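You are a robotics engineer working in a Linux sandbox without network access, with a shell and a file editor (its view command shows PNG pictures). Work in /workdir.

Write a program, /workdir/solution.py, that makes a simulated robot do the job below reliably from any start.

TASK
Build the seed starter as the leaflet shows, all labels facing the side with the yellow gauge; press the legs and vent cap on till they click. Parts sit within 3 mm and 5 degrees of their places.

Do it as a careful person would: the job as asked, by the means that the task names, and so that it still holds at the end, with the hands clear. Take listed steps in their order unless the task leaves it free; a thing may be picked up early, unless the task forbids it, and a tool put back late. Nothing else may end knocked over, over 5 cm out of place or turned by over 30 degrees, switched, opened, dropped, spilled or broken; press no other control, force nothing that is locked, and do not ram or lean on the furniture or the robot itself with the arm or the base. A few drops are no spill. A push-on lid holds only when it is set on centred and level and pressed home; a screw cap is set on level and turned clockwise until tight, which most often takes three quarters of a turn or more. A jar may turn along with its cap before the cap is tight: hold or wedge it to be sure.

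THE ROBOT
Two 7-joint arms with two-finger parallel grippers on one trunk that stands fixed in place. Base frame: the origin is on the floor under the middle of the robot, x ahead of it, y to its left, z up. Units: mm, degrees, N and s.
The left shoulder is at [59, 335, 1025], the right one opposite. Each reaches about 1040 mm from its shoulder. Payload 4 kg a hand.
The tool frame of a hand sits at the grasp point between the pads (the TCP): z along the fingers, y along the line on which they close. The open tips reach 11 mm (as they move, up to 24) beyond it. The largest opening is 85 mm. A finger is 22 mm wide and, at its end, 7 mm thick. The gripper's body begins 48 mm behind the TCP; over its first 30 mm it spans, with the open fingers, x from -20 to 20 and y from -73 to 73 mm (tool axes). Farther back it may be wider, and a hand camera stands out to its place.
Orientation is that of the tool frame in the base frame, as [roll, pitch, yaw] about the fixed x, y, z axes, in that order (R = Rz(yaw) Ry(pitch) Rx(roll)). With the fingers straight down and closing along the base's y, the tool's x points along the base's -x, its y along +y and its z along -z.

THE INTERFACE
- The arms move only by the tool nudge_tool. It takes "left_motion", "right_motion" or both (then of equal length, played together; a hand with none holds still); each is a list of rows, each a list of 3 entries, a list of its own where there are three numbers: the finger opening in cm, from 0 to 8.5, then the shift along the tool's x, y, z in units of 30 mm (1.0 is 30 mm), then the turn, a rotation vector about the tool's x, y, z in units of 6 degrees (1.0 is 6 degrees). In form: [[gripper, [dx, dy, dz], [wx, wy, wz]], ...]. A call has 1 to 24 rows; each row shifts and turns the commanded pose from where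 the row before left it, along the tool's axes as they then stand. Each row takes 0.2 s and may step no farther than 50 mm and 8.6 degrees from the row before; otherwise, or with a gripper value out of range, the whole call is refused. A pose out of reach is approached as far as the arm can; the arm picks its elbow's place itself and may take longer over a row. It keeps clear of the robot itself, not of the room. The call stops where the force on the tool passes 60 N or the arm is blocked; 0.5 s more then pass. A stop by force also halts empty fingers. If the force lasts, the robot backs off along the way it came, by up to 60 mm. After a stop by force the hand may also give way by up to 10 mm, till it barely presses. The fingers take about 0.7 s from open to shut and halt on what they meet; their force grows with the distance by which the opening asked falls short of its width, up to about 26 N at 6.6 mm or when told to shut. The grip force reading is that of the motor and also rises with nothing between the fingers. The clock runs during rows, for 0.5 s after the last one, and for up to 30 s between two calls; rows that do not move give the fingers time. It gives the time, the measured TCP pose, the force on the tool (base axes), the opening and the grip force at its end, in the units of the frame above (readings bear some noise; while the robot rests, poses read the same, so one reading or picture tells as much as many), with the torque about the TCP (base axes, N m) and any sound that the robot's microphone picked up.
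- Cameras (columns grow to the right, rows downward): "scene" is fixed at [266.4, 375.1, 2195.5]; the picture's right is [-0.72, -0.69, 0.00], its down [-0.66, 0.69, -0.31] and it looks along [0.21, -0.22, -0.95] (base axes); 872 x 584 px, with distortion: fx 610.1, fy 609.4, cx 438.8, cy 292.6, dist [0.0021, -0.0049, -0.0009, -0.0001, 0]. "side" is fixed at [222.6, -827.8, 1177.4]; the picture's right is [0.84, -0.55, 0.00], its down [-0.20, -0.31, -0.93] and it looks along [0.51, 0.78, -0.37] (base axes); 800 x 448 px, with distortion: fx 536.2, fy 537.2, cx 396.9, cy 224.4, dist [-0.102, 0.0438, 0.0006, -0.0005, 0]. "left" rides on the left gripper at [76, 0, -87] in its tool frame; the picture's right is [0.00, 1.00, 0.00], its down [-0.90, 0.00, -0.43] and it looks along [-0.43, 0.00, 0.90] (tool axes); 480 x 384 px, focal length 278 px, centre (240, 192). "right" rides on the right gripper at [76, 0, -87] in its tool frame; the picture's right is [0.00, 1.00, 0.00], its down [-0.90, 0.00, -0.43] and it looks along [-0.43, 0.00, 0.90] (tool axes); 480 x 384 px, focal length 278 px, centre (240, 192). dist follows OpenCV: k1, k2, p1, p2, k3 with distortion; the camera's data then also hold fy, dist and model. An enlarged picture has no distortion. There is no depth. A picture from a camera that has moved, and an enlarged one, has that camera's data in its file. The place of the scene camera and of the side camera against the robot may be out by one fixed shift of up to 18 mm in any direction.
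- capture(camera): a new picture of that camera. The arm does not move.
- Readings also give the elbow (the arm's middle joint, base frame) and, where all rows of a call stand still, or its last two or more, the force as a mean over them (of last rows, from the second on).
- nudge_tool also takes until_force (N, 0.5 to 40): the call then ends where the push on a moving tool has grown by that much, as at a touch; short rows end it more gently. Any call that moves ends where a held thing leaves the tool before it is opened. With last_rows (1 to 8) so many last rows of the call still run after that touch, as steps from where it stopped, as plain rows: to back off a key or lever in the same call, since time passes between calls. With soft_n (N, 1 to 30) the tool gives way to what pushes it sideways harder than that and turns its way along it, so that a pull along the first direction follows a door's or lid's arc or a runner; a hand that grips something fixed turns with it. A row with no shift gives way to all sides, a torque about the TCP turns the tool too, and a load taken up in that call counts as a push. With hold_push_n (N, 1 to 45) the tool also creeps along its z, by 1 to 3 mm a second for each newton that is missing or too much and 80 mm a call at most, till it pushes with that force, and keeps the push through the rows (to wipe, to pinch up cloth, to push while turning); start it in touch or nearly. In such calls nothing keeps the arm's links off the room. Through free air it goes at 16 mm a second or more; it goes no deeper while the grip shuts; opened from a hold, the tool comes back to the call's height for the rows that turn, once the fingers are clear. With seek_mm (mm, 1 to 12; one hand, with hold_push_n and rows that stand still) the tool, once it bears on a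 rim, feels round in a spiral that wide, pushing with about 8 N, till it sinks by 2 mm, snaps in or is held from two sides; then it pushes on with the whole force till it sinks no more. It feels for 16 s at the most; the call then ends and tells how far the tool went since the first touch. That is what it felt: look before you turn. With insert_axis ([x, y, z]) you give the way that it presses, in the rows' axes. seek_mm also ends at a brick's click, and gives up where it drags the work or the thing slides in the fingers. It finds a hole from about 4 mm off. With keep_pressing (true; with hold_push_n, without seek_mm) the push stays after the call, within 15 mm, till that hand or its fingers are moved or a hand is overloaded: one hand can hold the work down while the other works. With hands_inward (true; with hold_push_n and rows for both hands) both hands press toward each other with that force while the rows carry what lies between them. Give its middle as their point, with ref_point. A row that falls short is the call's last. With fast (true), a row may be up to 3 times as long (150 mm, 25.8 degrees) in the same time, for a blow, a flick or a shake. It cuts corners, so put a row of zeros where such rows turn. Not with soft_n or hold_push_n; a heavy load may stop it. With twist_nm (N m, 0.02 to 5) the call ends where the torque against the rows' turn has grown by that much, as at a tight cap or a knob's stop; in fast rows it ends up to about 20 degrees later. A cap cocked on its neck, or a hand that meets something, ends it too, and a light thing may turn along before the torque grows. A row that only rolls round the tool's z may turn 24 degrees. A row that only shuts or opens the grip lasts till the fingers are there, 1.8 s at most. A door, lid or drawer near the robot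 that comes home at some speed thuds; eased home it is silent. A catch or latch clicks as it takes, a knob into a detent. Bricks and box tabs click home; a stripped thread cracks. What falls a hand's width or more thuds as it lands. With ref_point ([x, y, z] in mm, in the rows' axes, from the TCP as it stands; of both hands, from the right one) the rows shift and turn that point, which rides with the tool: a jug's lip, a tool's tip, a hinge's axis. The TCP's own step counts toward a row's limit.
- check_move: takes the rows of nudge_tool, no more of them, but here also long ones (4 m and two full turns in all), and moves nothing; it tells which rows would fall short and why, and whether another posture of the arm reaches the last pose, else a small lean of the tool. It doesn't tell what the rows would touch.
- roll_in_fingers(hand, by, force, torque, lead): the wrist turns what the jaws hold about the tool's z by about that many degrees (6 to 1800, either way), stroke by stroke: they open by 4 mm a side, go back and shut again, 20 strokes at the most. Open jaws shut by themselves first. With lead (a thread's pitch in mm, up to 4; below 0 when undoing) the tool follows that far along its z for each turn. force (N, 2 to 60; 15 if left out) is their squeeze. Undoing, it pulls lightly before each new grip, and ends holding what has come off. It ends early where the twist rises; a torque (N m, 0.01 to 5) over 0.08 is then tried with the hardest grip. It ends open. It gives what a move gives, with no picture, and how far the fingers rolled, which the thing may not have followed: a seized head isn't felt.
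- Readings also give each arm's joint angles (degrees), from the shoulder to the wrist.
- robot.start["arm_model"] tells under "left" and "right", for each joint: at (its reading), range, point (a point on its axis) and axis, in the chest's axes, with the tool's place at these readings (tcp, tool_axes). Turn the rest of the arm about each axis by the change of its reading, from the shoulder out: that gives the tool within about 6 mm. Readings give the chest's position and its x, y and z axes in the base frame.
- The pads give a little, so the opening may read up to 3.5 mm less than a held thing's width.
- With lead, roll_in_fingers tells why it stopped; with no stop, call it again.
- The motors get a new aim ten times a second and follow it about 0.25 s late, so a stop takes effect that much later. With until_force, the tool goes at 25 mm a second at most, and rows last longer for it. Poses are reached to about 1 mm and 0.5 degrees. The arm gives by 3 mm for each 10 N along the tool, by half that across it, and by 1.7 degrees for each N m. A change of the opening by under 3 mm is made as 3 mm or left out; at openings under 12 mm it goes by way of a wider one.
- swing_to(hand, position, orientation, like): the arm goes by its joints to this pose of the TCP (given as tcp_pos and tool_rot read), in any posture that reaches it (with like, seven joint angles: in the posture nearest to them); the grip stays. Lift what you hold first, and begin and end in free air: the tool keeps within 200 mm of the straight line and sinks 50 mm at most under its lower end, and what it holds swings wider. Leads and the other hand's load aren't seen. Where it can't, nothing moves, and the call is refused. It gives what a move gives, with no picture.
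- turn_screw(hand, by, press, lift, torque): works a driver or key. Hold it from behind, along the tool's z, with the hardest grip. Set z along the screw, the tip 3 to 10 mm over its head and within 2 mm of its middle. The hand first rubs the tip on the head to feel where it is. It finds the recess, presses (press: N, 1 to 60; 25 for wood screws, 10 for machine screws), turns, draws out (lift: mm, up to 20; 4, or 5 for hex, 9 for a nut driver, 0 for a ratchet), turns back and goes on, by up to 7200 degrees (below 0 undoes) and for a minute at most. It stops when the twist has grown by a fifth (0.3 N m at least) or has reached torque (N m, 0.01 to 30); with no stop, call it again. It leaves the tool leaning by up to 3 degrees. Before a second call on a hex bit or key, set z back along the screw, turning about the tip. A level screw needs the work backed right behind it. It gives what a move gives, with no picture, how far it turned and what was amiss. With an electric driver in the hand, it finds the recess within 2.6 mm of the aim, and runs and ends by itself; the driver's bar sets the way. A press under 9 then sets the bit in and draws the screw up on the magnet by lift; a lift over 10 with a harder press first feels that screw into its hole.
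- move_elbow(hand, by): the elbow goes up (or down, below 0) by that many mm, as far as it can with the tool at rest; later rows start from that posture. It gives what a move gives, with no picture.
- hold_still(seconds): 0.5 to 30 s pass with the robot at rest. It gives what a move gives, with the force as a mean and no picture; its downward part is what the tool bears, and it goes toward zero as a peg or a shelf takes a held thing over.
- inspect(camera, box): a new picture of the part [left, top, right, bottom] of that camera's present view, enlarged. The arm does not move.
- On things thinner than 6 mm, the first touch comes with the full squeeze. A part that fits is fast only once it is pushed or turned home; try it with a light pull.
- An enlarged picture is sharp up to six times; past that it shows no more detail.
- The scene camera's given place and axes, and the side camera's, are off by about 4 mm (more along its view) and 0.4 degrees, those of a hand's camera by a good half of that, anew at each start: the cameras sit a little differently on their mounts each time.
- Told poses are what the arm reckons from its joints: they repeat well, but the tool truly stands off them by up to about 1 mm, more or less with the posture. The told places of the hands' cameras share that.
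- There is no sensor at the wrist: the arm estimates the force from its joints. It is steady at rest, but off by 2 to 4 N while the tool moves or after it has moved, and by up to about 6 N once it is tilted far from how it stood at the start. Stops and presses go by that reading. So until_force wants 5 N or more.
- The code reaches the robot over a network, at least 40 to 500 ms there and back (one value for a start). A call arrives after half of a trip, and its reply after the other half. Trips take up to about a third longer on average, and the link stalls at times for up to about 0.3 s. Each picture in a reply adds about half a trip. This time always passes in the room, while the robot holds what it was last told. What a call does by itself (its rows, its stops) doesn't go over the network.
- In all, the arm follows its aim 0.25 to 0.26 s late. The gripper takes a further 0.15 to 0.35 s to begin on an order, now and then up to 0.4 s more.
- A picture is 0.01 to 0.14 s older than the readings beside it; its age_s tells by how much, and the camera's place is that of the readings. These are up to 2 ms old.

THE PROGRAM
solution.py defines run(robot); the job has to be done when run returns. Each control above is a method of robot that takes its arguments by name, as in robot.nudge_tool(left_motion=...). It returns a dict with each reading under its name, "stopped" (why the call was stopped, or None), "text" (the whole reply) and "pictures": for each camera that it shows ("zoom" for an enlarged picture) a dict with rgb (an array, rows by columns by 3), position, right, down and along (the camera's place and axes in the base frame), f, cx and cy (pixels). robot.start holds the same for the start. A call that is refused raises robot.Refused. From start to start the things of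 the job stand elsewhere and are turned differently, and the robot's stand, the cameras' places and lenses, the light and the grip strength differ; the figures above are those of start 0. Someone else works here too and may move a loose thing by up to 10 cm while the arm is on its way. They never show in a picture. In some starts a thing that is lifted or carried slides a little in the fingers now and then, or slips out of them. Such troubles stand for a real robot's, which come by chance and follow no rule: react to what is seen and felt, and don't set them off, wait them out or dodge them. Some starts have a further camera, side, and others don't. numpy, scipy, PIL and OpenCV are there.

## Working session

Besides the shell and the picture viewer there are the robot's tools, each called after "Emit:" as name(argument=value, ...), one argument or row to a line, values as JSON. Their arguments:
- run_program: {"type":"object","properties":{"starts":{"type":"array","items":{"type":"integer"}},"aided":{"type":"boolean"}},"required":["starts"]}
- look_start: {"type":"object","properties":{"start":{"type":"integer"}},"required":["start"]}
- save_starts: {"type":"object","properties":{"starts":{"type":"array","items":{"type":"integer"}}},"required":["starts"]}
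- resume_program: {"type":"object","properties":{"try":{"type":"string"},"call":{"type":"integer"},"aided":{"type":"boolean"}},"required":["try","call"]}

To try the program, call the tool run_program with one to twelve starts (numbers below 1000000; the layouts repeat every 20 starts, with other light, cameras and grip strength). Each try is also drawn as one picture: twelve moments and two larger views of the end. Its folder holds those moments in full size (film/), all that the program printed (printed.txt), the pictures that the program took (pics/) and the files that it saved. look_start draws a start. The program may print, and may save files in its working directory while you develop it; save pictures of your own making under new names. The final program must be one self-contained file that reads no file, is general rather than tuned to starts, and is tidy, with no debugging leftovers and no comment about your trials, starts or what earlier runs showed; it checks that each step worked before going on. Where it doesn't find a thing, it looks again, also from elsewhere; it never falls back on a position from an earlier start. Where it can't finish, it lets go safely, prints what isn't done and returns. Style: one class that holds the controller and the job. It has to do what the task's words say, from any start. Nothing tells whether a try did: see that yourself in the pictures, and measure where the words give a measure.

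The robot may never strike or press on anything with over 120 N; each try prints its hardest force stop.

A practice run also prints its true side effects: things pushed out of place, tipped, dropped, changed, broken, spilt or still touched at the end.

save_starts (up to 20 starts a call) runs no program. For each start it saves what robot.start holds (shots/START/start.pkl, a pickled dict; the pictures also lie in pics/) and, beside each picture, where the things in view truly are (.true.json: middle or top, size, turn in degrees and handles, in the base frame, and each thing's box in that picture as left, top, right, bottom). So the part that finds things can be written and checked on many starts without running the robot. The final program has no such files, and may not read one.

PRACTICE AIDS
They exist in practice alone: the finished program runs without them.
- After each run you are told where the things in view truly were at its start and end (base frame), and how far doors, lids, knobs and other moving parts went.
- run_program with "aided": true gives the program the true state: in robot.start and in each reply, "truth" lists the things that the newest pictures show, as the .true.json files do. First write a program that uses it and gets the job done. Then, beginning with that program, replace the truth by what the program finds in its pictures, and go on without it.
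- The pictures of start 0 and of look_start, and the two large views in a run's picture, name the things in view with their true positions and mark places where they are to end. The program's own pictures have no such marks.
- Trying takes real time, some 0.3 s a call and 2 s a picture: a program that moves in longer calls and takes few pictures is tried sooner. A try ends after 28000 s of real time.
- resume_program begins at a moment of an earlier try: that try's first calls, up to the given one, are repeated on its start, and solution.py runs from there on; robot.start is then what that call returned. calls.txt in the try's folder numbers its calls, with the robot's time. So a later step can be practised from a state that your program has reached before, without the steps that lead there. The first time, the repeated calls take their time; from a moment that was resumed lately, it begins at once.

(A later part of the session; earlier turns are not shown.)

```bash
cd /workdir; ls; wc -l src/*.py dev/*.py
```

```text
data
dev
pics
runs
shots
solution.py
src
start0
   108 src/10_head.py
   207 src/20_parts.py
   175 src/30_class.py
   269 src/40_vision.py
   211 src/45_survey.py
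   206 src/50_plan.py
   239 src/60_skills.py
    35 dev/ba.py
    74 dev/base.py
     8 dev/build.py
    18 dev/colors.py
    55 dev/dimlib.py
    79 dev/dims.py
    20 dev/dims2.py
     7 dev/dims3.py
    15 dev/env.py
    13 dev/gripview.py
    92 dev/hook.py
    12 dev/mont.py
    15 dev/ortho.py
    18 dev/t_dome.py
    13 dev/t_feat.py
    20 dev/t_legs.py
    30 dev/t_none.py
    26 dev/t_plan.py
    37 dev/t_scene.py
    34 dev/t_stock.py
     8 dev/x_survey.py
  2044 total
```

```bash
cd /workdir; cat src/10_head.py src/20_parts.py
```

```text
"""Builds the seed starter of the leaflet: legs, deck, pots, labels, dome and vent cap.

Lengths are in mm and angles in degrees.  A pose is a 4 x 4 matrix in the robot's base frame.
Every part has its origin in the middle of its foot, z up and its long side along y, so that all
seats share the orientation of the tray, whose gauge lies towards -x.
"""
from functools import lru_cache
from itertools import product
from types import SimpleNamespace as Record

import cv2
import numpy as np
from scipy.optimize import least_squares
from scipy.spatial.transform import Rotation

# ---------------------------------------------------------------------------------- geometry


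def pose_at(position=(0, 0, 0), turn=(0, 0, 0)):
    """Pose from a position and a rotation vector."""
    pose = np.eye(4)
    pose[:3, :3] = Rotation.from_rotvec(np.asarray(turn, float), degrees=True).as_matrix()
    pose[:3, 3] = position
    return pose


def upright(position, yaw=0.0):
    return pose_at(position, (0, 0, yaw))


def lying(middle, yaw, length):
    """Pose of a part that lies with its z axis along `yaw` and its x axis down."""
    return upright(middle, yaw) @ pose_at(turn=(0, 90, 0)) @ pose_at((0, 0, -length / 2))


def tool_pose(position, heading, lean=0.0):
    """Fingers down with the camera towards `heading`; the tips swing that way by `lean`."""
    return upright(position, heading) @ pose_at(turn=(0, -lean, 0)) @ pose_at(turn=(180, 0, 0))


def shifted(pose, shift):
    moved = pose.copy()
    moved[:3, 3] += shift
    return moved


def raised(pose, height):
    return shifted(pose, (0, 0, height))


def inverse(pose):
    return np.linalg.inv(pose)


def carried(pose, points):
    return np.asarray(points, float) @ pose[:3, :3].T + pose[:3, 3]


def turn_of(pose):
    return Rotation.from_matrix(pose[:3, :3]).as_rotvec(degrees=True)


def azimuth(vector):
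    return np.degrees(np.arctan2(vector[..., 1], vector[..., 0]))


def tilt_of(pose):
    return np.degrees(np.arccos(np.clip(pose[2, 2], -1, 1)))


def wrapped(angle):
    return (angle + 180) % 360 - 180


def ring(radius, z, centre=(0, 0)):
    angle = np.linspace(0, 2 * np.pi, 36, endpoint=False)
    return np.c_[centre[0] + radius * np.cos(angle), centre[1] + radius * np.sin(angle),
                 np.full(36, float(z))]


def oblong(half_x, half_y, z, corner=0.1, centre=(0, 0)):
    angle = np.radians(np.add.outer([0, 90, 180, 270], [0, 30, 60, 90]))
    x = np.c_[[1, -1, -1, 1]] * (half_x - corner) + corner * np.cos(angle)
    y = np.c_[[1, 1, -1, -1]] * (half_y - corner) + corner * np.sin(angle)
    return np.c_[centre[0] + x.ravel(), centre[1] + y.ravel(), np.full(16, float(z))]


def box(half_x, half_y, bottom, top, centre=(0, 0)):
    return [centre[0] - half_x, centre[1] - half_y, bottom,
            centre[0] + half_x, centre[1] + half_y, top]


def walls(half_x, half_y, thickness, bottom, top):
    half = thickness / 2
    return ([box(half, half_y, bottom, top, (side * (half_x - half), 0)) for side in (-1, 1)]
            + [box(half_x, half, bottom, top, (0, side * (half_y - half))) for side in (-1, 1)])


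def skin(boxes, spacing):
    """Points on the faces of boxes."""
    points = []
    for low, high in np.reshape(boxes, (-1, 2, 3)):
        counts = np.ceil((high - low) / spacing).astype(int) + 1
        grid = np.stack(np.meshgrid(*map(np.linspace, low, high, counts)), -1).reshape(-1, 3)
        points.append(grid[((grid == low) | (grid == high)).any(1)])
    return np.vstack(points)


# ----------------------------------------------------------------------------------- the kit

# Weights on the logarithms of red, green and blue that rise by 1 or more on entering a thing.
BLUISH = (-5, -5, 10)
WHITISH = (-3.5, -3.5, 10)
GREENISH = (-5, 5, 0)
REDDISH = (5, -5, 0)
YELLOWISH = (0, 5, -5)
WOODEN = (4, 0, -4)
GLASSY = (-20, 0, 20)
SLATY = (0, -7, 7)
LIGHT = (1.5, 1.5, 1.5)
DARK = (-1.5, -1.5, -1.5)

PEG_PLACES = list(product((50, -50), (-102, 102)))
POT_PLACES = list(product((36, -36), (60, 0, -60)))     # the back row, then the front row
LABEL_ORDER = ("red label", "yellow label", "blue label")
RACK_PLACES = (-95, -57, -19, 19, 57, 95)
TRAY_FLOOR, DECK_LEVEL, DECK_PLATE, RACK_FLOOR = 3.0, 43.0, 5.0, 6.0
SLOT_FLOOR, CHIMNEY_TOP, LEG_HOLD = 25.0, 109.0, 24.0
# How far above its seat a part may first touch what takes it.
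ENTRY = {"leg": 9, "deck": 10, "pot": 46, "dome": 62, "cap": 13, **dict.fromkeys(LABEL_ORDER, 36)}
CAP_LEVEL = 96.0
CLICK_TRAVEL = {"leg": 3.0, "cap": 4.0}
AIMED = ("leg", "cap", *LABEL_ORDER)
CONVINCING = {"dome": 0.3, "rack": 0.4, "pot": 0.45}


def spread_of(kind):
    """How far a first sighting may be out, in three shifts and three turns."""
    if kind in LABEL_ORDER:
        return 2, 2, 0.5, 1.5, 2, 2
    return {"deck": (5, 5, 2, 4, 4, 3), "dome": (10, 10, 0.7, 0.2, 0.2, 4),
            "pot": (5, 5, 0.7, 0.3, 0.3, 8),
            "leg": (4, 4, 0.5, 0.5, 0.5, 8)}.get(kind, (5, 5, 0.7, 0.3, 0.3, 3))


def edge(rings, tints, within=(), beyond=(), facing=0):
    """A convex piece whose outline shows, inside and outside those of its sister pieces."""
    return Record(points=np.vstack(rings), tints=np.array(tints, np.float32).T,
                  within=within, beyond=beyond, facing=facing)


def shape(edges, boxes, turns=2):
    """`turns` is the order of the symmetry about z, 0 for a round part."""
    boxes = np.array(boxes, float)
    return Record(edges=edges, boxes=boxes, turns=turns,
                  points=np.vstack([piece.points for piece in edges]),
                  height=boxes[:, 5].max())


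def deck_edges():
    edges = [edge([oblong(79.5, 120.5, 0), oblong(79.5, 120.5, 13)], [BLUISH, SLATY])]
    through = -np.array([BLUISH, SLATY])
    for place in POT_PLACES:
        first = len(edges)
        edges += [edge([oblong(24, 24, 0, centre=place)], through, within=[first + 1]),
                  edge([oblong(24, 24, DECK_PLATE, centre=place)], through, within=[first])]
    return edges


def peg_edge(place):
    return edge([ring(4, 3, place), ring(4, 10, place), ring(2.85, 12, place)], [REDDISH])


def label_shape(tints):
    plate = [oblong(1.1, half, z) for half, z in ((6, 0), (9, 3), (9, 77), (6, 80))]
    return shape([edge(plate, tints)], [box(1.1, 9, 0, 80)])


SHAPES = {
    "tray": shape(
        [edge([oblong(97.2, 137.2, 28.5, 8), oblong(90, 130, 0, 8)], [GREENISH])]
        + [peg_edge(place) for place in PEG_PLACES],
        walls(97.2, 137.2, 4, 0, 29) + [box(93, 133, 0, TRAY_FLOOR), box(5, 22, 0, 29, (-100, 0))]
        + [box(halves[0], halves[1], 0, 12, (x * centre[0], y * centre[1]))
           for x, y in product((-1, 1), repeat=2)
           for halves, centre in (((8, 26), (102, 124)), ((26, 8), (84, 142)))]),
    "peg": shape([peg_edge((0, 0))], [box(4, 4, 0, 12)], 0),
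    "leg": shape(
        [edge([ring(8, 0), ring(8, 40)], [WHITISH, REDDISH], beyond=[1]),
         edge([ring(4, 40), ring(4, 46.8), ring(2.25, 50)], [WHITISH, REDDISH], beyond=[0]),
         edge([ring(2.25, 50)], 2 * np.array([LIGHT, DARK]), within=[0], facing=1),
         edge([ring(4, 40), ring(4, 46.8)], 2 * np.array([LIGHT, DARK]), within=[0], facing=1)],
        [box(8, 8, 0, 40), box(4, 4, 40, 50)], 0),
    "deck": shape(
        deck_edges(),
        walls(79.5, 120.5, 2.5, 0, 13) + [box(12, 120, 0, DECK_PLATE)]
        + [box(9, 120, 0, DECK_PLATE, (x, 0)) for x in (-69, 69)]
        + [box(79, half, 0, DECK_PLATE, (0, side * y))
           for side in (-1, 1) for half, y in ((6, 30), (18, 102))]),
    "pot": shape(
        [edge([oblong(19.2, 19.2, 0, 3.5), oblong(25, 25, 61, 3.5)], [REDDISH]),
         edge([oblong(23.7, 23.7, 61, 2.3)], [(-3, 0, 0)], facing=1),
         edge([oblong(1.6, 9.5, 56)], [DARK], facing=1)],
        [box(22, 22, 0, 30), box(25, 25, 30, 61)]),
    "red label": label_shape([REDDISH]),
    "yellow label": label_shape([YELLOWISH]),
    "blue label": label_shape([BLUISH]),
    "dome": shape(
        [edge([oblong(75, 116, 0), oblong(60, 102, 85)], [GLASSY], beyond=[1]),
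         edge([ring(15, 85), ring(15, 107.8), ring(13.8, CHIMNEY_TOP)], [(20, -20, 0), LIGHT]),
         edge([ring(11, CHIMNEY_TOP)], [DARK], facing=1)],
        [box(75, 116, 0, 30), box(70, 111, 30, 60), box(64, 106, 60, 85),
         box(15, 15, 85, CHIMNEY_TOP)]),
    "cap": shape(
        [edge([ring(19, 0), ring(19, 14), ring(17, 16)], [GREENISH])], [box(19, 19, 0, 16)], 0),
    "rack": shape(
        [edge([oblong(18, 111, 0), oblong(18, 111, 32)], [WOODEN])], [box(18, 111, 0, 32)]),
    "block": shape(
        [edge([oblong(18, 80, 0), oblong(18, 80, 14.5)], [WOODEN])]
        + [edge([ring(8.5, 14.5, (0, y))], [DARK], facing=1) for y in (-60, -20, 20, 60)],
        [box(18, 80, 0, 14.5)]),
}


def middle_of(thing):
    return carried(thing.pose, (0, 0, SHAPES[thing.kind].height / 2))


def sight(count, colour, heights, plan, holes=(), period=180, least=0.55, sure=0.5):
    """How a loose thing shows from above: `colour` tests tints relative to the table's."""
    return Record(count=count, colour=colour, heights=heights, plan=plan, holes=holes,
                  period=period, least=least, sure=sure)


def is_green(red, blue, light):
    return red < -0.25


def is_wood(red, blue, light):
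    return (blue < -0.15) & (red > 0.07) & (light > -0.85)


def is_glassy(red, blue, light):
    return (blue - red > 0.06) & (red < -0.015) & (red > -0.2) & (light > -0.5)


SIGHTS = {
    "tray": sight(1, is_green, (0, 28), [oblong(93, 133, 0)]),
    "deck": sight(1, lambda red, blue, light: (blue > 0.1) & (light < -0.6) & (red > -0.25),
                  (16,), [oblong(79, 120, 0)], [oblong(23, 23, 0, centre=at) for at in POT_PLACES]),
    "dome": sight(1, is_glassy, (15, 85), [oblong(62, 103, 0)], least=0.35, sure=0.2),
    "block": sight(1, is_wood, (0, 14), [oblong(18, 80, 0)], least=0.4, sure=0.55),
    "rack": sight(1, is_wood, (0, 32), [oblong(18, 111, 0)], least=0.4, sure=0.3),
    "pot": sight(6, lambda red, blue, light: (red > 0.12) & (light < -0.55),
                 (0, 30, 61), [oblong(21, 21, 0)], period=90),
    "cap": sight(1, is_green, (0, 16), [ring(18, 0)], period=1, sure=0.6),
    "leg": sight(4, lambda red, blue, light: (blue > 0.05) & (abs(red) < 0.15) & (light > -0.6),
                 (8,), [oblong(8, 20, 0, centre=(0, -5)), oblong(4, 5, 0, centre=(0, 20))],
                 period=360, least=0.4, sure=0.66),
}

# --------------------------------------------------------------------------------- the robot

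HANDS = {"left": 1, "right": -1}
UPPER_ARM, FOREARM, HAND_LENGTH = 420.8, 314.4, 309.6
CAMERA_MOUNT = pose_at((75.85, 0, -87.2), (0, -25.47, 0)) @ pose_at(turn=(0, 0, 90))
LONGEST_SPAN = 728.0
TABLE_GUESS = 740.0
LEANS = (-45, -30, -15, 0, 10, 20, 30, 38, 45)


def other_hand(hand):
    return "left" if hand == "right" else "right"


def tip_reach(opening):
    """How far the finger tips stand out past the tool point."""
    return np.sqrt(57.15 ** 2 - (opening / 2 - 4.9) ** 2) - 32.3


def finger_boxes(opening):
    gap, tip = opening / 2, tip_reach(opening)
    return np.array([box(half_x, wide / 2, tip - back, tip - front, (0, side * (gap + wide / 2)))
                     for side in (-1, 1)
                     for half_x, wide, front, back in ((11, 7, 0, 7), (11, 13, 7, 37),
                                                       (18, 21, 35, 50), (18, 37, 41, 58))])


def body_boxes(opening):
    tip = tip_reach(opening)
    return np.array([box(20, 56 + opening / 4, tip - 72, tip - 56),
                     box(20, 64 + opening / 7, -102, tip - 72), box(40, 40, -230, -85),
                     box(10, 18, -130, -78, (-48, 0)), box(31, 16, -130, -80, (69, 0)),
                     box(22, 46, -175, -125, (60, 0))])


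@lru_cache(maxsize=None)
def hand_points(opening):
    """Points on the fingers and on the rest of the hand."""
    fingers = finger_boxes(opening)
    slim = fingers[:, 3] < 15
    return skin(fingers[slim], 3.5), skin(np.vstack([fingers[~slim], body_boxes(opening)]), 12)


def grasp(point, heading, lean, width, cost=0.0, frame=np.eye(4)):
    """Pads whose lowest corners are level with a point and that cover the line above it."""
    side = np.sign(lean) or 1
    back = side * 11 * max(1 - abs(lean) / 45, 0)
    corner = carried(upright(point, heading), (-back, 0, 0))
    tool = tool_pose(corner, heading, lean) @ pose_at((side * 11, 0, -tip_reach(width)))
    return Record(tool=frame @ tool, pivot=frame @ upright(np.add(point, (0, 0, 8)), heading),
                  width=width, lean=lean,
                  cost=cost + (lean / (40 if lean > 0 else 20)) ** 2)
```

```bash
cd /workdir; cat src/30_class.py src/40_vision.py
```

```text
class SeedStarterBuilder:
    """The controller of both arms and the job that they do."""

    def __init__(self, robot):
        self.robot = robot
        self.readings = robot.start
        self.sounds = ""
        self.table = TABLE_GUESS
        self.camera_error = {camera: np.eye(4) for camera in ("scene", *HANDS)}
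        self.shoulder = {hand: np.add(robot.start["chest position"],
                                      robot.start["arm_model"][hand]["point"][0]) * (1, 1, 0)
                         + (0, 0, robot.start["chest position"][2]) for hand in HANDS}
        self.bias = {hand: np.zeros(3) for hand in HANDS}
        self.lens = {hand: self.unpack(robot.start["pictures"][hand], hand) for hand in HANDS}
        self.aim = {hand: self.tool(hand) for hand in HANDS}
        self.grip = dict.fromkeys(HANDS, 85.0)
        self.load = dict.fromkeys(HANDS)
        self.parked = dict.fromkeys(HANDS, False)
        self.tray = None
        self.things = []
        self.vacant = []

    @staticmethod
    def require(success, what):
        if not success:
            raise RuntimeError(what)

    # ------------------------------------------------------------------------------- the arms

    def command(self, control, **arguments):
        self.readings = getattr(self.robot, control)(**arguments)
        self.sounds += str(self.readings.get("heard", ""))
        return not self.readings["stopped"]

    def tool(self, hand):
        """The measured pose of a hand."""
        pose = pose_at(self.readings[hand + "_tcp_pos"] + self.bias[hand])
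        pose[:3, :3] = Rotation.from_euler("xyz", self.readings[hand + "_tool_rot"],
                                           degrees=True).as_matrix()
        return pose

    def opening(self, hand):
        return float(np.clip(self.readings[hand + "_grip_width"], 0, 85))

    def force(self, hand):
        return np.array(self.readings[hand + "_ft_force"], float)

    def follow(self, hand, poses, **options):
        """Sends a hand through poses, one a row; False if it was stopped."""
        for first in range(0, len(poses), 24):
            rows = []
            for pose in poses[first:first + 24]:
                step = inverse(self.aim[hand]) @ pose
                rows.append([self.grip[hand] / 10, (step[:3, 3] / 30).tolist(),
                             (turn_of(step) / 6).tolist()])
                self.aim[hand] = pose
            self.parked[hand] = False
            if not self.command("nudge_tool", **{hand + "_motion": rows}, **options):
                self.aim[hand] = self.tool(hand)
                return False
        return True

    def set_grip(self, hand, opening):
        self.grip[hand] = min(opening, 85.0)
        self.follow(hand, [self.aim[hand]])

    def wrist(self, hand, tool):
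        """From the shoulder to the wrist."""
        return tool[..., :3, 3] - HAND_LENGTH * tool[..., :3, 2] - self.shoulder[hand]

    def heading(self, hand, tool):
        """The camera's side, counted on from the arm's own direction as the wrist turns it."""
        arm = azimuth(self.wrist(hand, tool))
        return arm + wrapped(azimuth(tool[..., :3, 1]) + 90 - arm)

    def within_reach(self, hand, tool):
        """The pose, drawn level towards the shoulder as far as the arm needs."""
        wrist = self.wrist(hand, tool)
        level = np.hypot(*wrist[:2])
        most = np.sqrt(max(LONGEST_SPAN ** 2 - wrist[2] ** 2, 1))
        return shifted(tool, np.r_[wrist[:2], 0] * min(most / level - 1, 0))

    def way(self, hand, start, end, pace=42.0):
        """Poses from start to end, easing in and out and turning the way the wrist allows."""
        headings = [self.heading(hand, pose) for pose in (start, end)]
        first, last = (upright((0, 0, 0), -heading) @ pose
                       for heading, pose in zip(headings, (start, end)))
        swing = turn_of(inverse(first) @ last)
        turn = abs(headings[1] - headings[0]) + np.linalg.norm(swing)
        length = np.linalg.norm(end[:3, 3] - start[:3, 3])
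        if length < 0.01 and turn < 0.01:
            return []
        count = int(np.ceil(1.5 * max((length + 1.5 * turn) / pace, turn / 8)))
        poses = []
        for share in np.arange(1, count + 1) / count:
            share = share * share * (3 - 2 * share)
            pose = (upright((0, 0, 0), headings[0] + share * (headings[1] - headings[0]))
                    @ first @ pose_at(turn=share * swing))
            pose[:3, 3] = start[:3, 3] + share * (end[:3, 3] - start[:3, 3])
            poses.append(self.within_reach(hand, pose))
        return poses

    def glide(self, hand, *stations, pace=42.0):
        """Moves through free air by straight stretches and makes up for what the arm lags."""
        poses, last = [], self.aim[hand]
        for station in stations:
            station = self.within_reach(hand, station)
            poses += self.way(hand, last, station, pace)
            last = station
        if not self.follow(hand, poses):
            return False
        for _ in range(2):
            miss = inverse(self.tool(hand)) @ last
            if np.linalg.norm(miss[:3, 3]) < 1.5 and np.linalg.norm(turn_of(miss)) < 0.8:
                return True
            self.aim[hand] = self.tool(hand)
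            self.follow(hand, self.way(hand, self.aim[hand], last, pace))
        return np.linalg.norm(self.tool(hand)[:3, 3] - last[:3, 3]) < 4

    def lowest(self, hand, tool):
        """The height of the lowest point of a hand and its load."""
        points = [skin(np.vstack([finger_boxes(self.grip[hand]), body_boxes(85)]), 500)]
        if self.load[hand]:
            load = self.load[hand]
            points.append(carried(load.hold, SHAPES[load.thing.kind].points))
        return carried(tool, np.vstack(points))[:, 2].min()

    def aloft(self, hand, tool):
        """The pose, raised till the hand and its load clear all that stands on the table."""
        tops = [carried(thing.pose, SHAPES[thing.kind].points)[:, 2].max()
                for thing in self.standing()]
        clear = max([self.table + CHIMNEY_TOP, *tops]) + 22
        return raised(tool, max(clear - self.lowest(hand, tool), 0))

    def travel(self, hand, goal):
        """Goes up, over and down, passing in front of the leaflet behind the tray."""
        ends = [self.aloft(hand, self.aim[hand]), self.aloft(hand, goal)]
        level = max(ends[0][2, 3], ends[1][2, 3])
        detour = []
        if self.tray and abs(ends[0][1, 3] - ends[1][1, 3]) > 120:
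            back = self.tray.pose[0, 3] + 80
            detour = [shifted(end, (back - end[0, 3], 0, 0)) for end in ends if end[0, 3] > back]
        if np.linalg.norm(turn_of(inverse(ends[0]) @ ends[1])) > 20 and not self.parked[hand]:
            ends, detour = ([raised(each, level - each[2, 3]) for each in poses]
                            for poses in (ends, detour))
        return self.glide(hand, ends[0], *detour, ends[1], goal)

    def feel_down(self, hand, goal, step=1.5, push=6.0):
        """Goes down to a goal in short steps till something is touched; returns the way left."""
        self.aim[hand] = self.tool(hand)
        height = self.aim[hand][2, 3] - goal[2, 3]
        heights = np.linspace(height, 0, max(int(np.ceil(height / step)), 1) + 1)
        self.follow(hand, [raised(goal, each) for each in heights[1:]], until_force=push)
        return self.tool(hand)[2, 3] - goal[2, 3]

    def park(self, hand):
        """Takes an arm aside, out of the other's way and the scene camera's view."""
        if self.parked[hand]:
            return
        side = HANDS[hand]
        self.glide(hand, raised(self.aloft(hand, self.aim[hand]), 50))
        goal = tool_pose(self.shoulder[hand] + (90, side * 330, 25), side * 60)
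        angles = Rotation.from_matrix(goal[:3, :3]).as_euler("xyz", degrees=True)
        try:
            self.command("swing_to", hand=hand, position=goal[:3, 3].tolist(),
                         orientation=angles.tolist(), like=[-75, 10, 0, 100, 0, 70, 0])
            self.aim[hand] = self.tool(hand)
        except self.robot.Refused:
            self.glide(hand, goal)
        self.parked[hand] = True

    def give_way(self, hand):
        """Parks the other arm."""
        self.park(other_hand(hand))

    # ------------------------------------------------------------------------------- pictures

    def unpack(self, shot, camera):
        """A picture with its camera's pose as corrected by the calibration."""
        told = np.eye(4)
        told[:3] = np.c_[shot["right"], shot["down"], shot["along"], shot["position"]]
        picture = Record(rgb=cv2.GaussianBlur(np.asarray(shot["rgb"], np.float32), (0, 0), 0.6),
                         focal=np.array([shot["f"], shot.get("fy", shot["f"])]),
                         centre=np.array([shot["cx"], shot["cy"]]) - 0.5,
                         camera=camera, told=told, tool=None, screens=[])
        if camera in HANDS:
            picture.tool = told @ inverse(CAMERA_MOUNT)
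            picture.pose = told @ self.camera_error[camera]
            self.bias[camera] = self.bias[camera] + 0.5 * (picture.tool - self.tool(camera))[:3, 3]
            picture.screens = [(picture.tool, finger_boxes(self.opening(camera))),
                               (picture.tool, body_boxes(self.opening(camera))[:2])]
        else:
            picture.pose = self.camera_error[camera] @ told
        return picture

    def capture(self, camera):
        return self.unpack(self.robot.capture(camera=camera)["pictures"][camera], camera)

    def enlarge(self, camera, low, high):
        reply = self.robot.inspect(camera=camera, box=[int(round(v)) for v in (*low, *high)])
        return self.unpack(reply["pictures"]["zoom"], camera)

    def close_up(self, hand, points, margin=6.0):
        """The hand camera's picture, enlarged to the part that shows the points."""
        view = self.view_from(hand, self.tool(hand), self.opening(hand))
        pixels, depth = self.project(view, points)
        size = np.array(view.rgb.shape[1::-1])
        pad = margin * view.focal[0] / np.median(depth)
        low, high = np.clip([pixels.min(0) - pad, pixels.max(0) + pad], 0, size)
        half = size / 2 * np.clip(((high - low) / size).max(), 1 / 6, 1)
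        if half[0] > 0.45 * size[0]:
            return self.capture(hand)
        middle = np.clip((low + high) / 2, half, size - half)
        return self.enlarge(hand, middle - half, middle + half)

    def view_from(self, hand, tool, opening):
        """The geometry of the picture that a hand would take at a pose."""
        view = Record(**vars(self.lens[hand]))
        view.tool, view.pose = tool, tool @ CAMERA_MOUNT @ self.camera_error[hand]
        view.screens = [(tool, finger_boxes(opening)), (tool, body_boxes(opening)[:2])]
        return view

    @staticmethod
    def project(picture, points):
        seen = (points - picture.pose[:3, 3]) @ picture.pose[:3, :3]
        depth = np.maximum(seen[..., 2], 1.0)
        return seen[..., :2] / depth[..., None] * picture.focal + picture.centre, depth

    @staticmethod
    def sample(picture, pixels):
        pixels = pixels.astype(np.float32)
        return cv2.remap(picture.rgb, pixels[..., 0], pixels[..., 1], cv2.INTER_LINEAR,
                         borderMode=cv2.BORDER_REPLICATE)

    def in_sight(self, picture, points, screens=()):
        """Which points lie in the picture and behind none of the screens' boxes."""
        pixels, _ = self.project(picture, points)
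        seen = ((pixels > 3) & (pixels < np.array(picture.rgb.shape[1::-1]) - 4)).all(-1)
        for pose, boxes in list(screens) + picture.screens:
            local = inverse(pose)
            eye = carried(local, picture.pose[:3, 3])
            ray = (carried(local, points) - eye)[:, None] + 1e-9
            ends = [(boxes[:, :3] - 0.8 - eye) / ray, (boxes[:, 3:] + 0.8 - eye) / ray]
            enter, leave = np.minimum(*ends).max(-1), np.maximum(*ends).min(-1)
            seen &= ~((enter < leave) & (enter < 1) & (leave > 0)).any(1)
        return seen

    # -------------------------------------------------------------- fitting models to edges

    def outline(self, picture, kind, pose, screens=()):
        """Visible points of a thing's outlines (own frame), their normals and their pieces."""
        edges = SHAPES[kind].edges
        pixels = [self.project(picture, carried(pose, piece.points))[0] for piece in edges]
        corners = [cv2.convexHull(each.astype(np.float32), returnPoints=False)[:, 0]
                   for each in pixels]
        eye = carried(inverse(pose), picture.pose[:3, 3])
        sides = []
        for each, index in zip(pixels, corners):
            run = each[np.roll(index, -1)] - each[index]
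            length = np.linalg.norm(run, axis=1) + 1e-9
            sides.append((each[index], np.c_[run[:, 1], -run[:, 0]] / length[:, None], length))
        points, normals, pieces = [np.zeros((0, 3))], [np.zeros((0, 2))], [np.zeros(0, int)]
        for number, (piece, index) in enumerate(zip(edges, corners)):
            aloft = eye - piece.points[-1]
            if piece.facing and aloft[2] < 0.5 * np.linalg.norm(aloft):
                continue
            _, normal, length = sides[number]
            way = np.r_[0, np.cumsum(length)]
            stops = np.arange(1.0, way[-1], np.clip(way[-1] / 160, 2, 12))
            side = np.searchsorted(way, stops) - 1
            share = ((stops - way[side]) / length[side])[:, None]
            point = ((1 - share) * piece.points[index][side]
                     + share * piece.points[np.roll(index, -1)][side])
            pixel = self.project(picture, carried(pose, point))[0]
            keep = np.ones(len(point), bool)
            for other in (*piece.within, *piece.beyond):
                start, outward, _ = sides[other]
                inside = (((pixel[:, None] - start) * outward).sum(-1) < 0).all(1)
                keep &= inside == (other in piece.within)
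            points.append(point[keep])
            normals.append(normal[side][keep])
            pieces.append(np.full(keep.sum(), number))
        points, normals, pieces = np.vstack(points), np.vstack(normals), np.concatenate(pieces)
        seen = self.in_sight(picture, carried(pose, points), screens)
        return points[seen], normals[seen], pieces[seen]

    def profiles(self, picture, kind, pose, pivot, screens, reach):
        """Colours and edge strengths across the outline, and how it moves with the pose."""
        points, normals, pieces = self.outline(picture, kind, pose, screens)
        if len(points) < 4:
            return None
        world = carried(pose, points)
        pixels, depth = self.project(picture, world)
        scale = picture.focal[0] / np.median(depth)
        half = int(np.ceil(reach * scale)) + 7
        across = np.arange(-half, half + 1.0)
        line = pixels[:, None] + normals[:, None] * across[:, None]
        along = np.c_[-normals[:, 1], normals[:, 0]][:, None]
        colours = np.mean([self.sample(picture, line + along * k) for k in (-2, -1, 0, 1, 2)], 0)
        logs = np.log(colours + 8)
        drop = np.zeros_like(logs)
        drop[:, 2:-2] = (logs[:, :-4] + logs[:, 1:-3] - logs[:, 3:-1] - logs[:, 4:]) / 2
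        strength = np.zeros(drop.shape[:2])
        for number in np.unique(pieces):
            tints = SHAPES[kind].edges[number].tints
            strength[pieces == number] = (drop[pieces == number] @ tints).max(-1)
        local = carried(inverse(pivot), world)
        slopes = np.stack([
            ((self.project(picture, carried(pivot @ pose_at(step[:3], step[3:]), local))[0]
              - pixels) * normals).sum(1) for step in np.eye(6) * 0.01], 1) / 0.01
        return Record(colours=colours, strength=np.maximum(strength, 0), slopes=slopes,
                      half=half, scale=scale, pieces=pieces)

    @staticmethod
    def edge_places(cut, window):
        """Offsets of the edges next to the outline, where inner and outer colour mix evenly."""
        across = np.arange(-cut.half, cut.half + 1)
        rows = np.arange(len(cut.strength))
        nearness = np.exp(-0.5 * (across / window) ** 2) * (abs(across) <= cut.half - 4)
        peak = (np.sqrt(cut.strength) * nearness).argmax(1)
        peak = np.clip(peak, 4, 2 * cut.half - 4)
        patch = cut.colours[rows[:, None], peak[:, None] + np.arange(-3, 4)]
        change = patch[:, 0] - patch[:, -1]
        steps = np.maximum((-np.diff(patch, axis=1) * change[:, None]).sum(-1), 0) ** 2 + 1e-6
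        offsets = across[peak] + steps @ np.arange(-2.5, 3) / steps.sum(1)
        return offsets, np.clip(cut.strength[rows, peak], 0, 1)

    def fit(self, pictures, kind, guess, spread, pivot=None, screens=()):
        """The pose of a thing from its outlines, with the share of them that really show.

        `spread` tells how far the guess may be out: three shifts and three turns about the
        axes of `pivot`, which are by default the base's, through the thing's middle.
        """
        spread = np.array(spread, float)
        if pivot is None:
            pivot = upright(carried(guess, (0, 0, SHAPES[kind].height / 2)))
        hold = inverse(pivot) @ guess
        size = np.linalg.norm(carried(hold, SHAPES[kind].points), axis=1).max()
        reach = 2 * np.hypot(spread[:3].max(), size * np.radians(spread[3:].max()))
        draws = np.random.default_rng(0).normal(size=(1500, 6))
        change, score = np.zeros(6), 0.0
        for stage, share in enumerate((1, 0.5, 0.2, 0.1, 0.05, 0, 0, 0)):
            here = pivot @ pose_at(change[:3], change[3:])
            cuts = [self.profiles(picture, kind, here @ hold, here, screens,
                                  max(reach * share, 1.5)) for picture in pictures]
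            cuts = [cut for cut in cuts if cut]
            if not cuts:
                return guess, 0.0
            if stage < 3:
                trials = np.vstack([np.zeros(6), draws * spread * share])
                merit = sum(self.support(cut, trials, reach * share / 12) for cut in cuts)
                merit = merit / len(cuts) - 0.008 * (((change + trials) / spread) ** 2).sum(1)
                change = change + trials[merit.argmax()]
                continue
            found = [self.edge_places(cut, max(reach * share, 0.5) * cut.scale + 1.5)
                     for cut in cuts]
            offsets, weights = (np.concatenate(each) for each in zip(*found))
            slopes = np.vstack([cut.slopes for cut in cuts])
            noise = np.concatenate([np.full(len(cut.slopes), 0.4 + 0.08 * cut.scale)
                                    for cut in cuts])
            step = np.zeros(6)
            for slack in (4, 2, 1, 1):
                miss = (offsets - slopes @ step) / noise
                trust = 0.25 * weights ** 2 / (1 + (miss / slack) ** 2) / noise ** 2
                step = np.linalg.solve(slopes.T * trust @ slopes + np.diag(spread ** -2.0),
                                       slopes.T * trust @ offsets - change / spread ** 2)
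            change = change + step
            score = ((weights > 0.3) & (abs(miss) < 2.5)).sum() / max(len(miss), 25)
        return pivot @ pose_at(change[:3], change[3:]) @ hold, float(score)

    @staticmethod
    def support(cut, trials, blur):
        """Mean edge strength under the outline for each trial change of the pose."""
        width = 2 * int(blur * cut.scale) + 1
        strength = cv2.dilate(np.tanh(cut.strength).astype(np.float32), np.ones((1, width)))
        strength = cv2.blur(strength, (width, 1))
        index = np.clip(np.rint(cut.slopes @ trials.T).astype(int) + cut.half, 0, 2 * cut.half)
        return np.take_along_axis(strength, index, 1).mean(0)

    # --------------------------------------------------------------------- finding loose things

    def top_view(self, pictures, area, height):
        """The pictures laid out on a level plane, at 2 mm a cell; NaN where none shows it."""
        grid = np.stack(np.meshgrid(np.arange(area[0], area[2], 2.0),
                                    np.arange(area[1], area[3], 2.0), [height]), -1)[:, :, 0]
        colours = np.full(grid.shape, np.nan, np.float32)
        for picture in pictures:
            pixels, depth = self.project(picture, grid)
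            seen = ((pixels > 1) & (pixels < np.array(picture.rgb.shape[1::-1]) - 2)).all(-1)
            blur = picture.focal[0] / np.median(depth) * 0.8
            smooth = Record(rgb=cv2.GaussianBlur(picture.rgb, (0, 0), blur))
            colours[seen] = self.sample(smooth, pixels)[seen]
        return np.log(colours + 8)

    @staticmethod
    def table_colour(logs):
        """The commonest light colour of a top view."""
        logs = logs[np.isfinite(logs[..., 0])]
        light = logs.mean(1)
        return np.median(logs[light > np.percentile(light, 70) - 0.25], axis=0)

    def spot(self, pictures, area, kinds):
        """Likely poses of things of these kinds in an area of the table, best first."""
        views = {height: self.top_view(pictures, area, self.table + height)
                 for height in {0}.union(*(SIGHTS[kind].heights for kind in kinds))}
        if np.isfinite(views[0]).sum() < 3000:
            return {kind: [] for kind in kinds}
        table = self.table_colour(views[0])
        spots = {}
        for kind in kinds:
            mask = np.ones(views[0].shape[:2], np.float32)
            for height in SIGHTS[kind].heights:
                red, green, blue = np.moveaxis(views[height] - table, -1, 0)
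                mask *= SIGHTS[kind].colour(red - green, blue - (red + green) / 2,
                                            (red + green + blue) / 3)
            spots[kind] = [(area[0] + 2 * column, area[1] + 2 * row, yaw)
                           for row, column, yaw in self.matches(mask, SIGHTS[kind])]
        return spots

    @staticmethod
    def matches(mask, look):
        """Cells and yaws at which a thing's plan fills the mask and its surroundings do not."""
        radius = max(np.linalg.norm(plan, axis=1).max() for plan in look.plan)
        half = int(radius / 2) + 6
        yaws = np.arange(0, look.period, 6 if radius > 60 else 15)
        best, best_yaw = np.full(mask.shape, -1, np.float32), np.zeros(mask.shape)
        for yaw in yaws:
            stencil = np.zeros((2 * half + 1, 2 * half + 1), np.float32)
            for plans, value in ((look.plan, 1), (look.holes, 0)):
                for plan in plans:
                    corners = (carried(upright((0, 0, 0), yaw), plan)[:, :2] / 2 + half) * 16
                    cv2.fillConvexPoly(stencil, corners.astype(np.int32), value, shift=4)
            around = (cv2.dilate(stencil, np.ones((9, 9))) - cv2.dilate(stencil, np.ones((3, 3))))
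            match = cv2.filter2D(mask, -1, stencil / stencil.sum() - 0.8 * around / around.sum(),
                                 borderType=cv2.BORDER_CONSTANT)
            best_yaw[match > best] = yaw
            best = np.maximum(best, match)
        found = []
        while best.max() > look.least and len(found) < look.count + 3:
            row, column = np.unravel_index(best.argmax(), best.shape)
            found.append((row, column, best_yaw[row, column]))
            cv2.circle(best, (int(column), int(row)), int(radius * 0.35), -1, -1)
        return found
```

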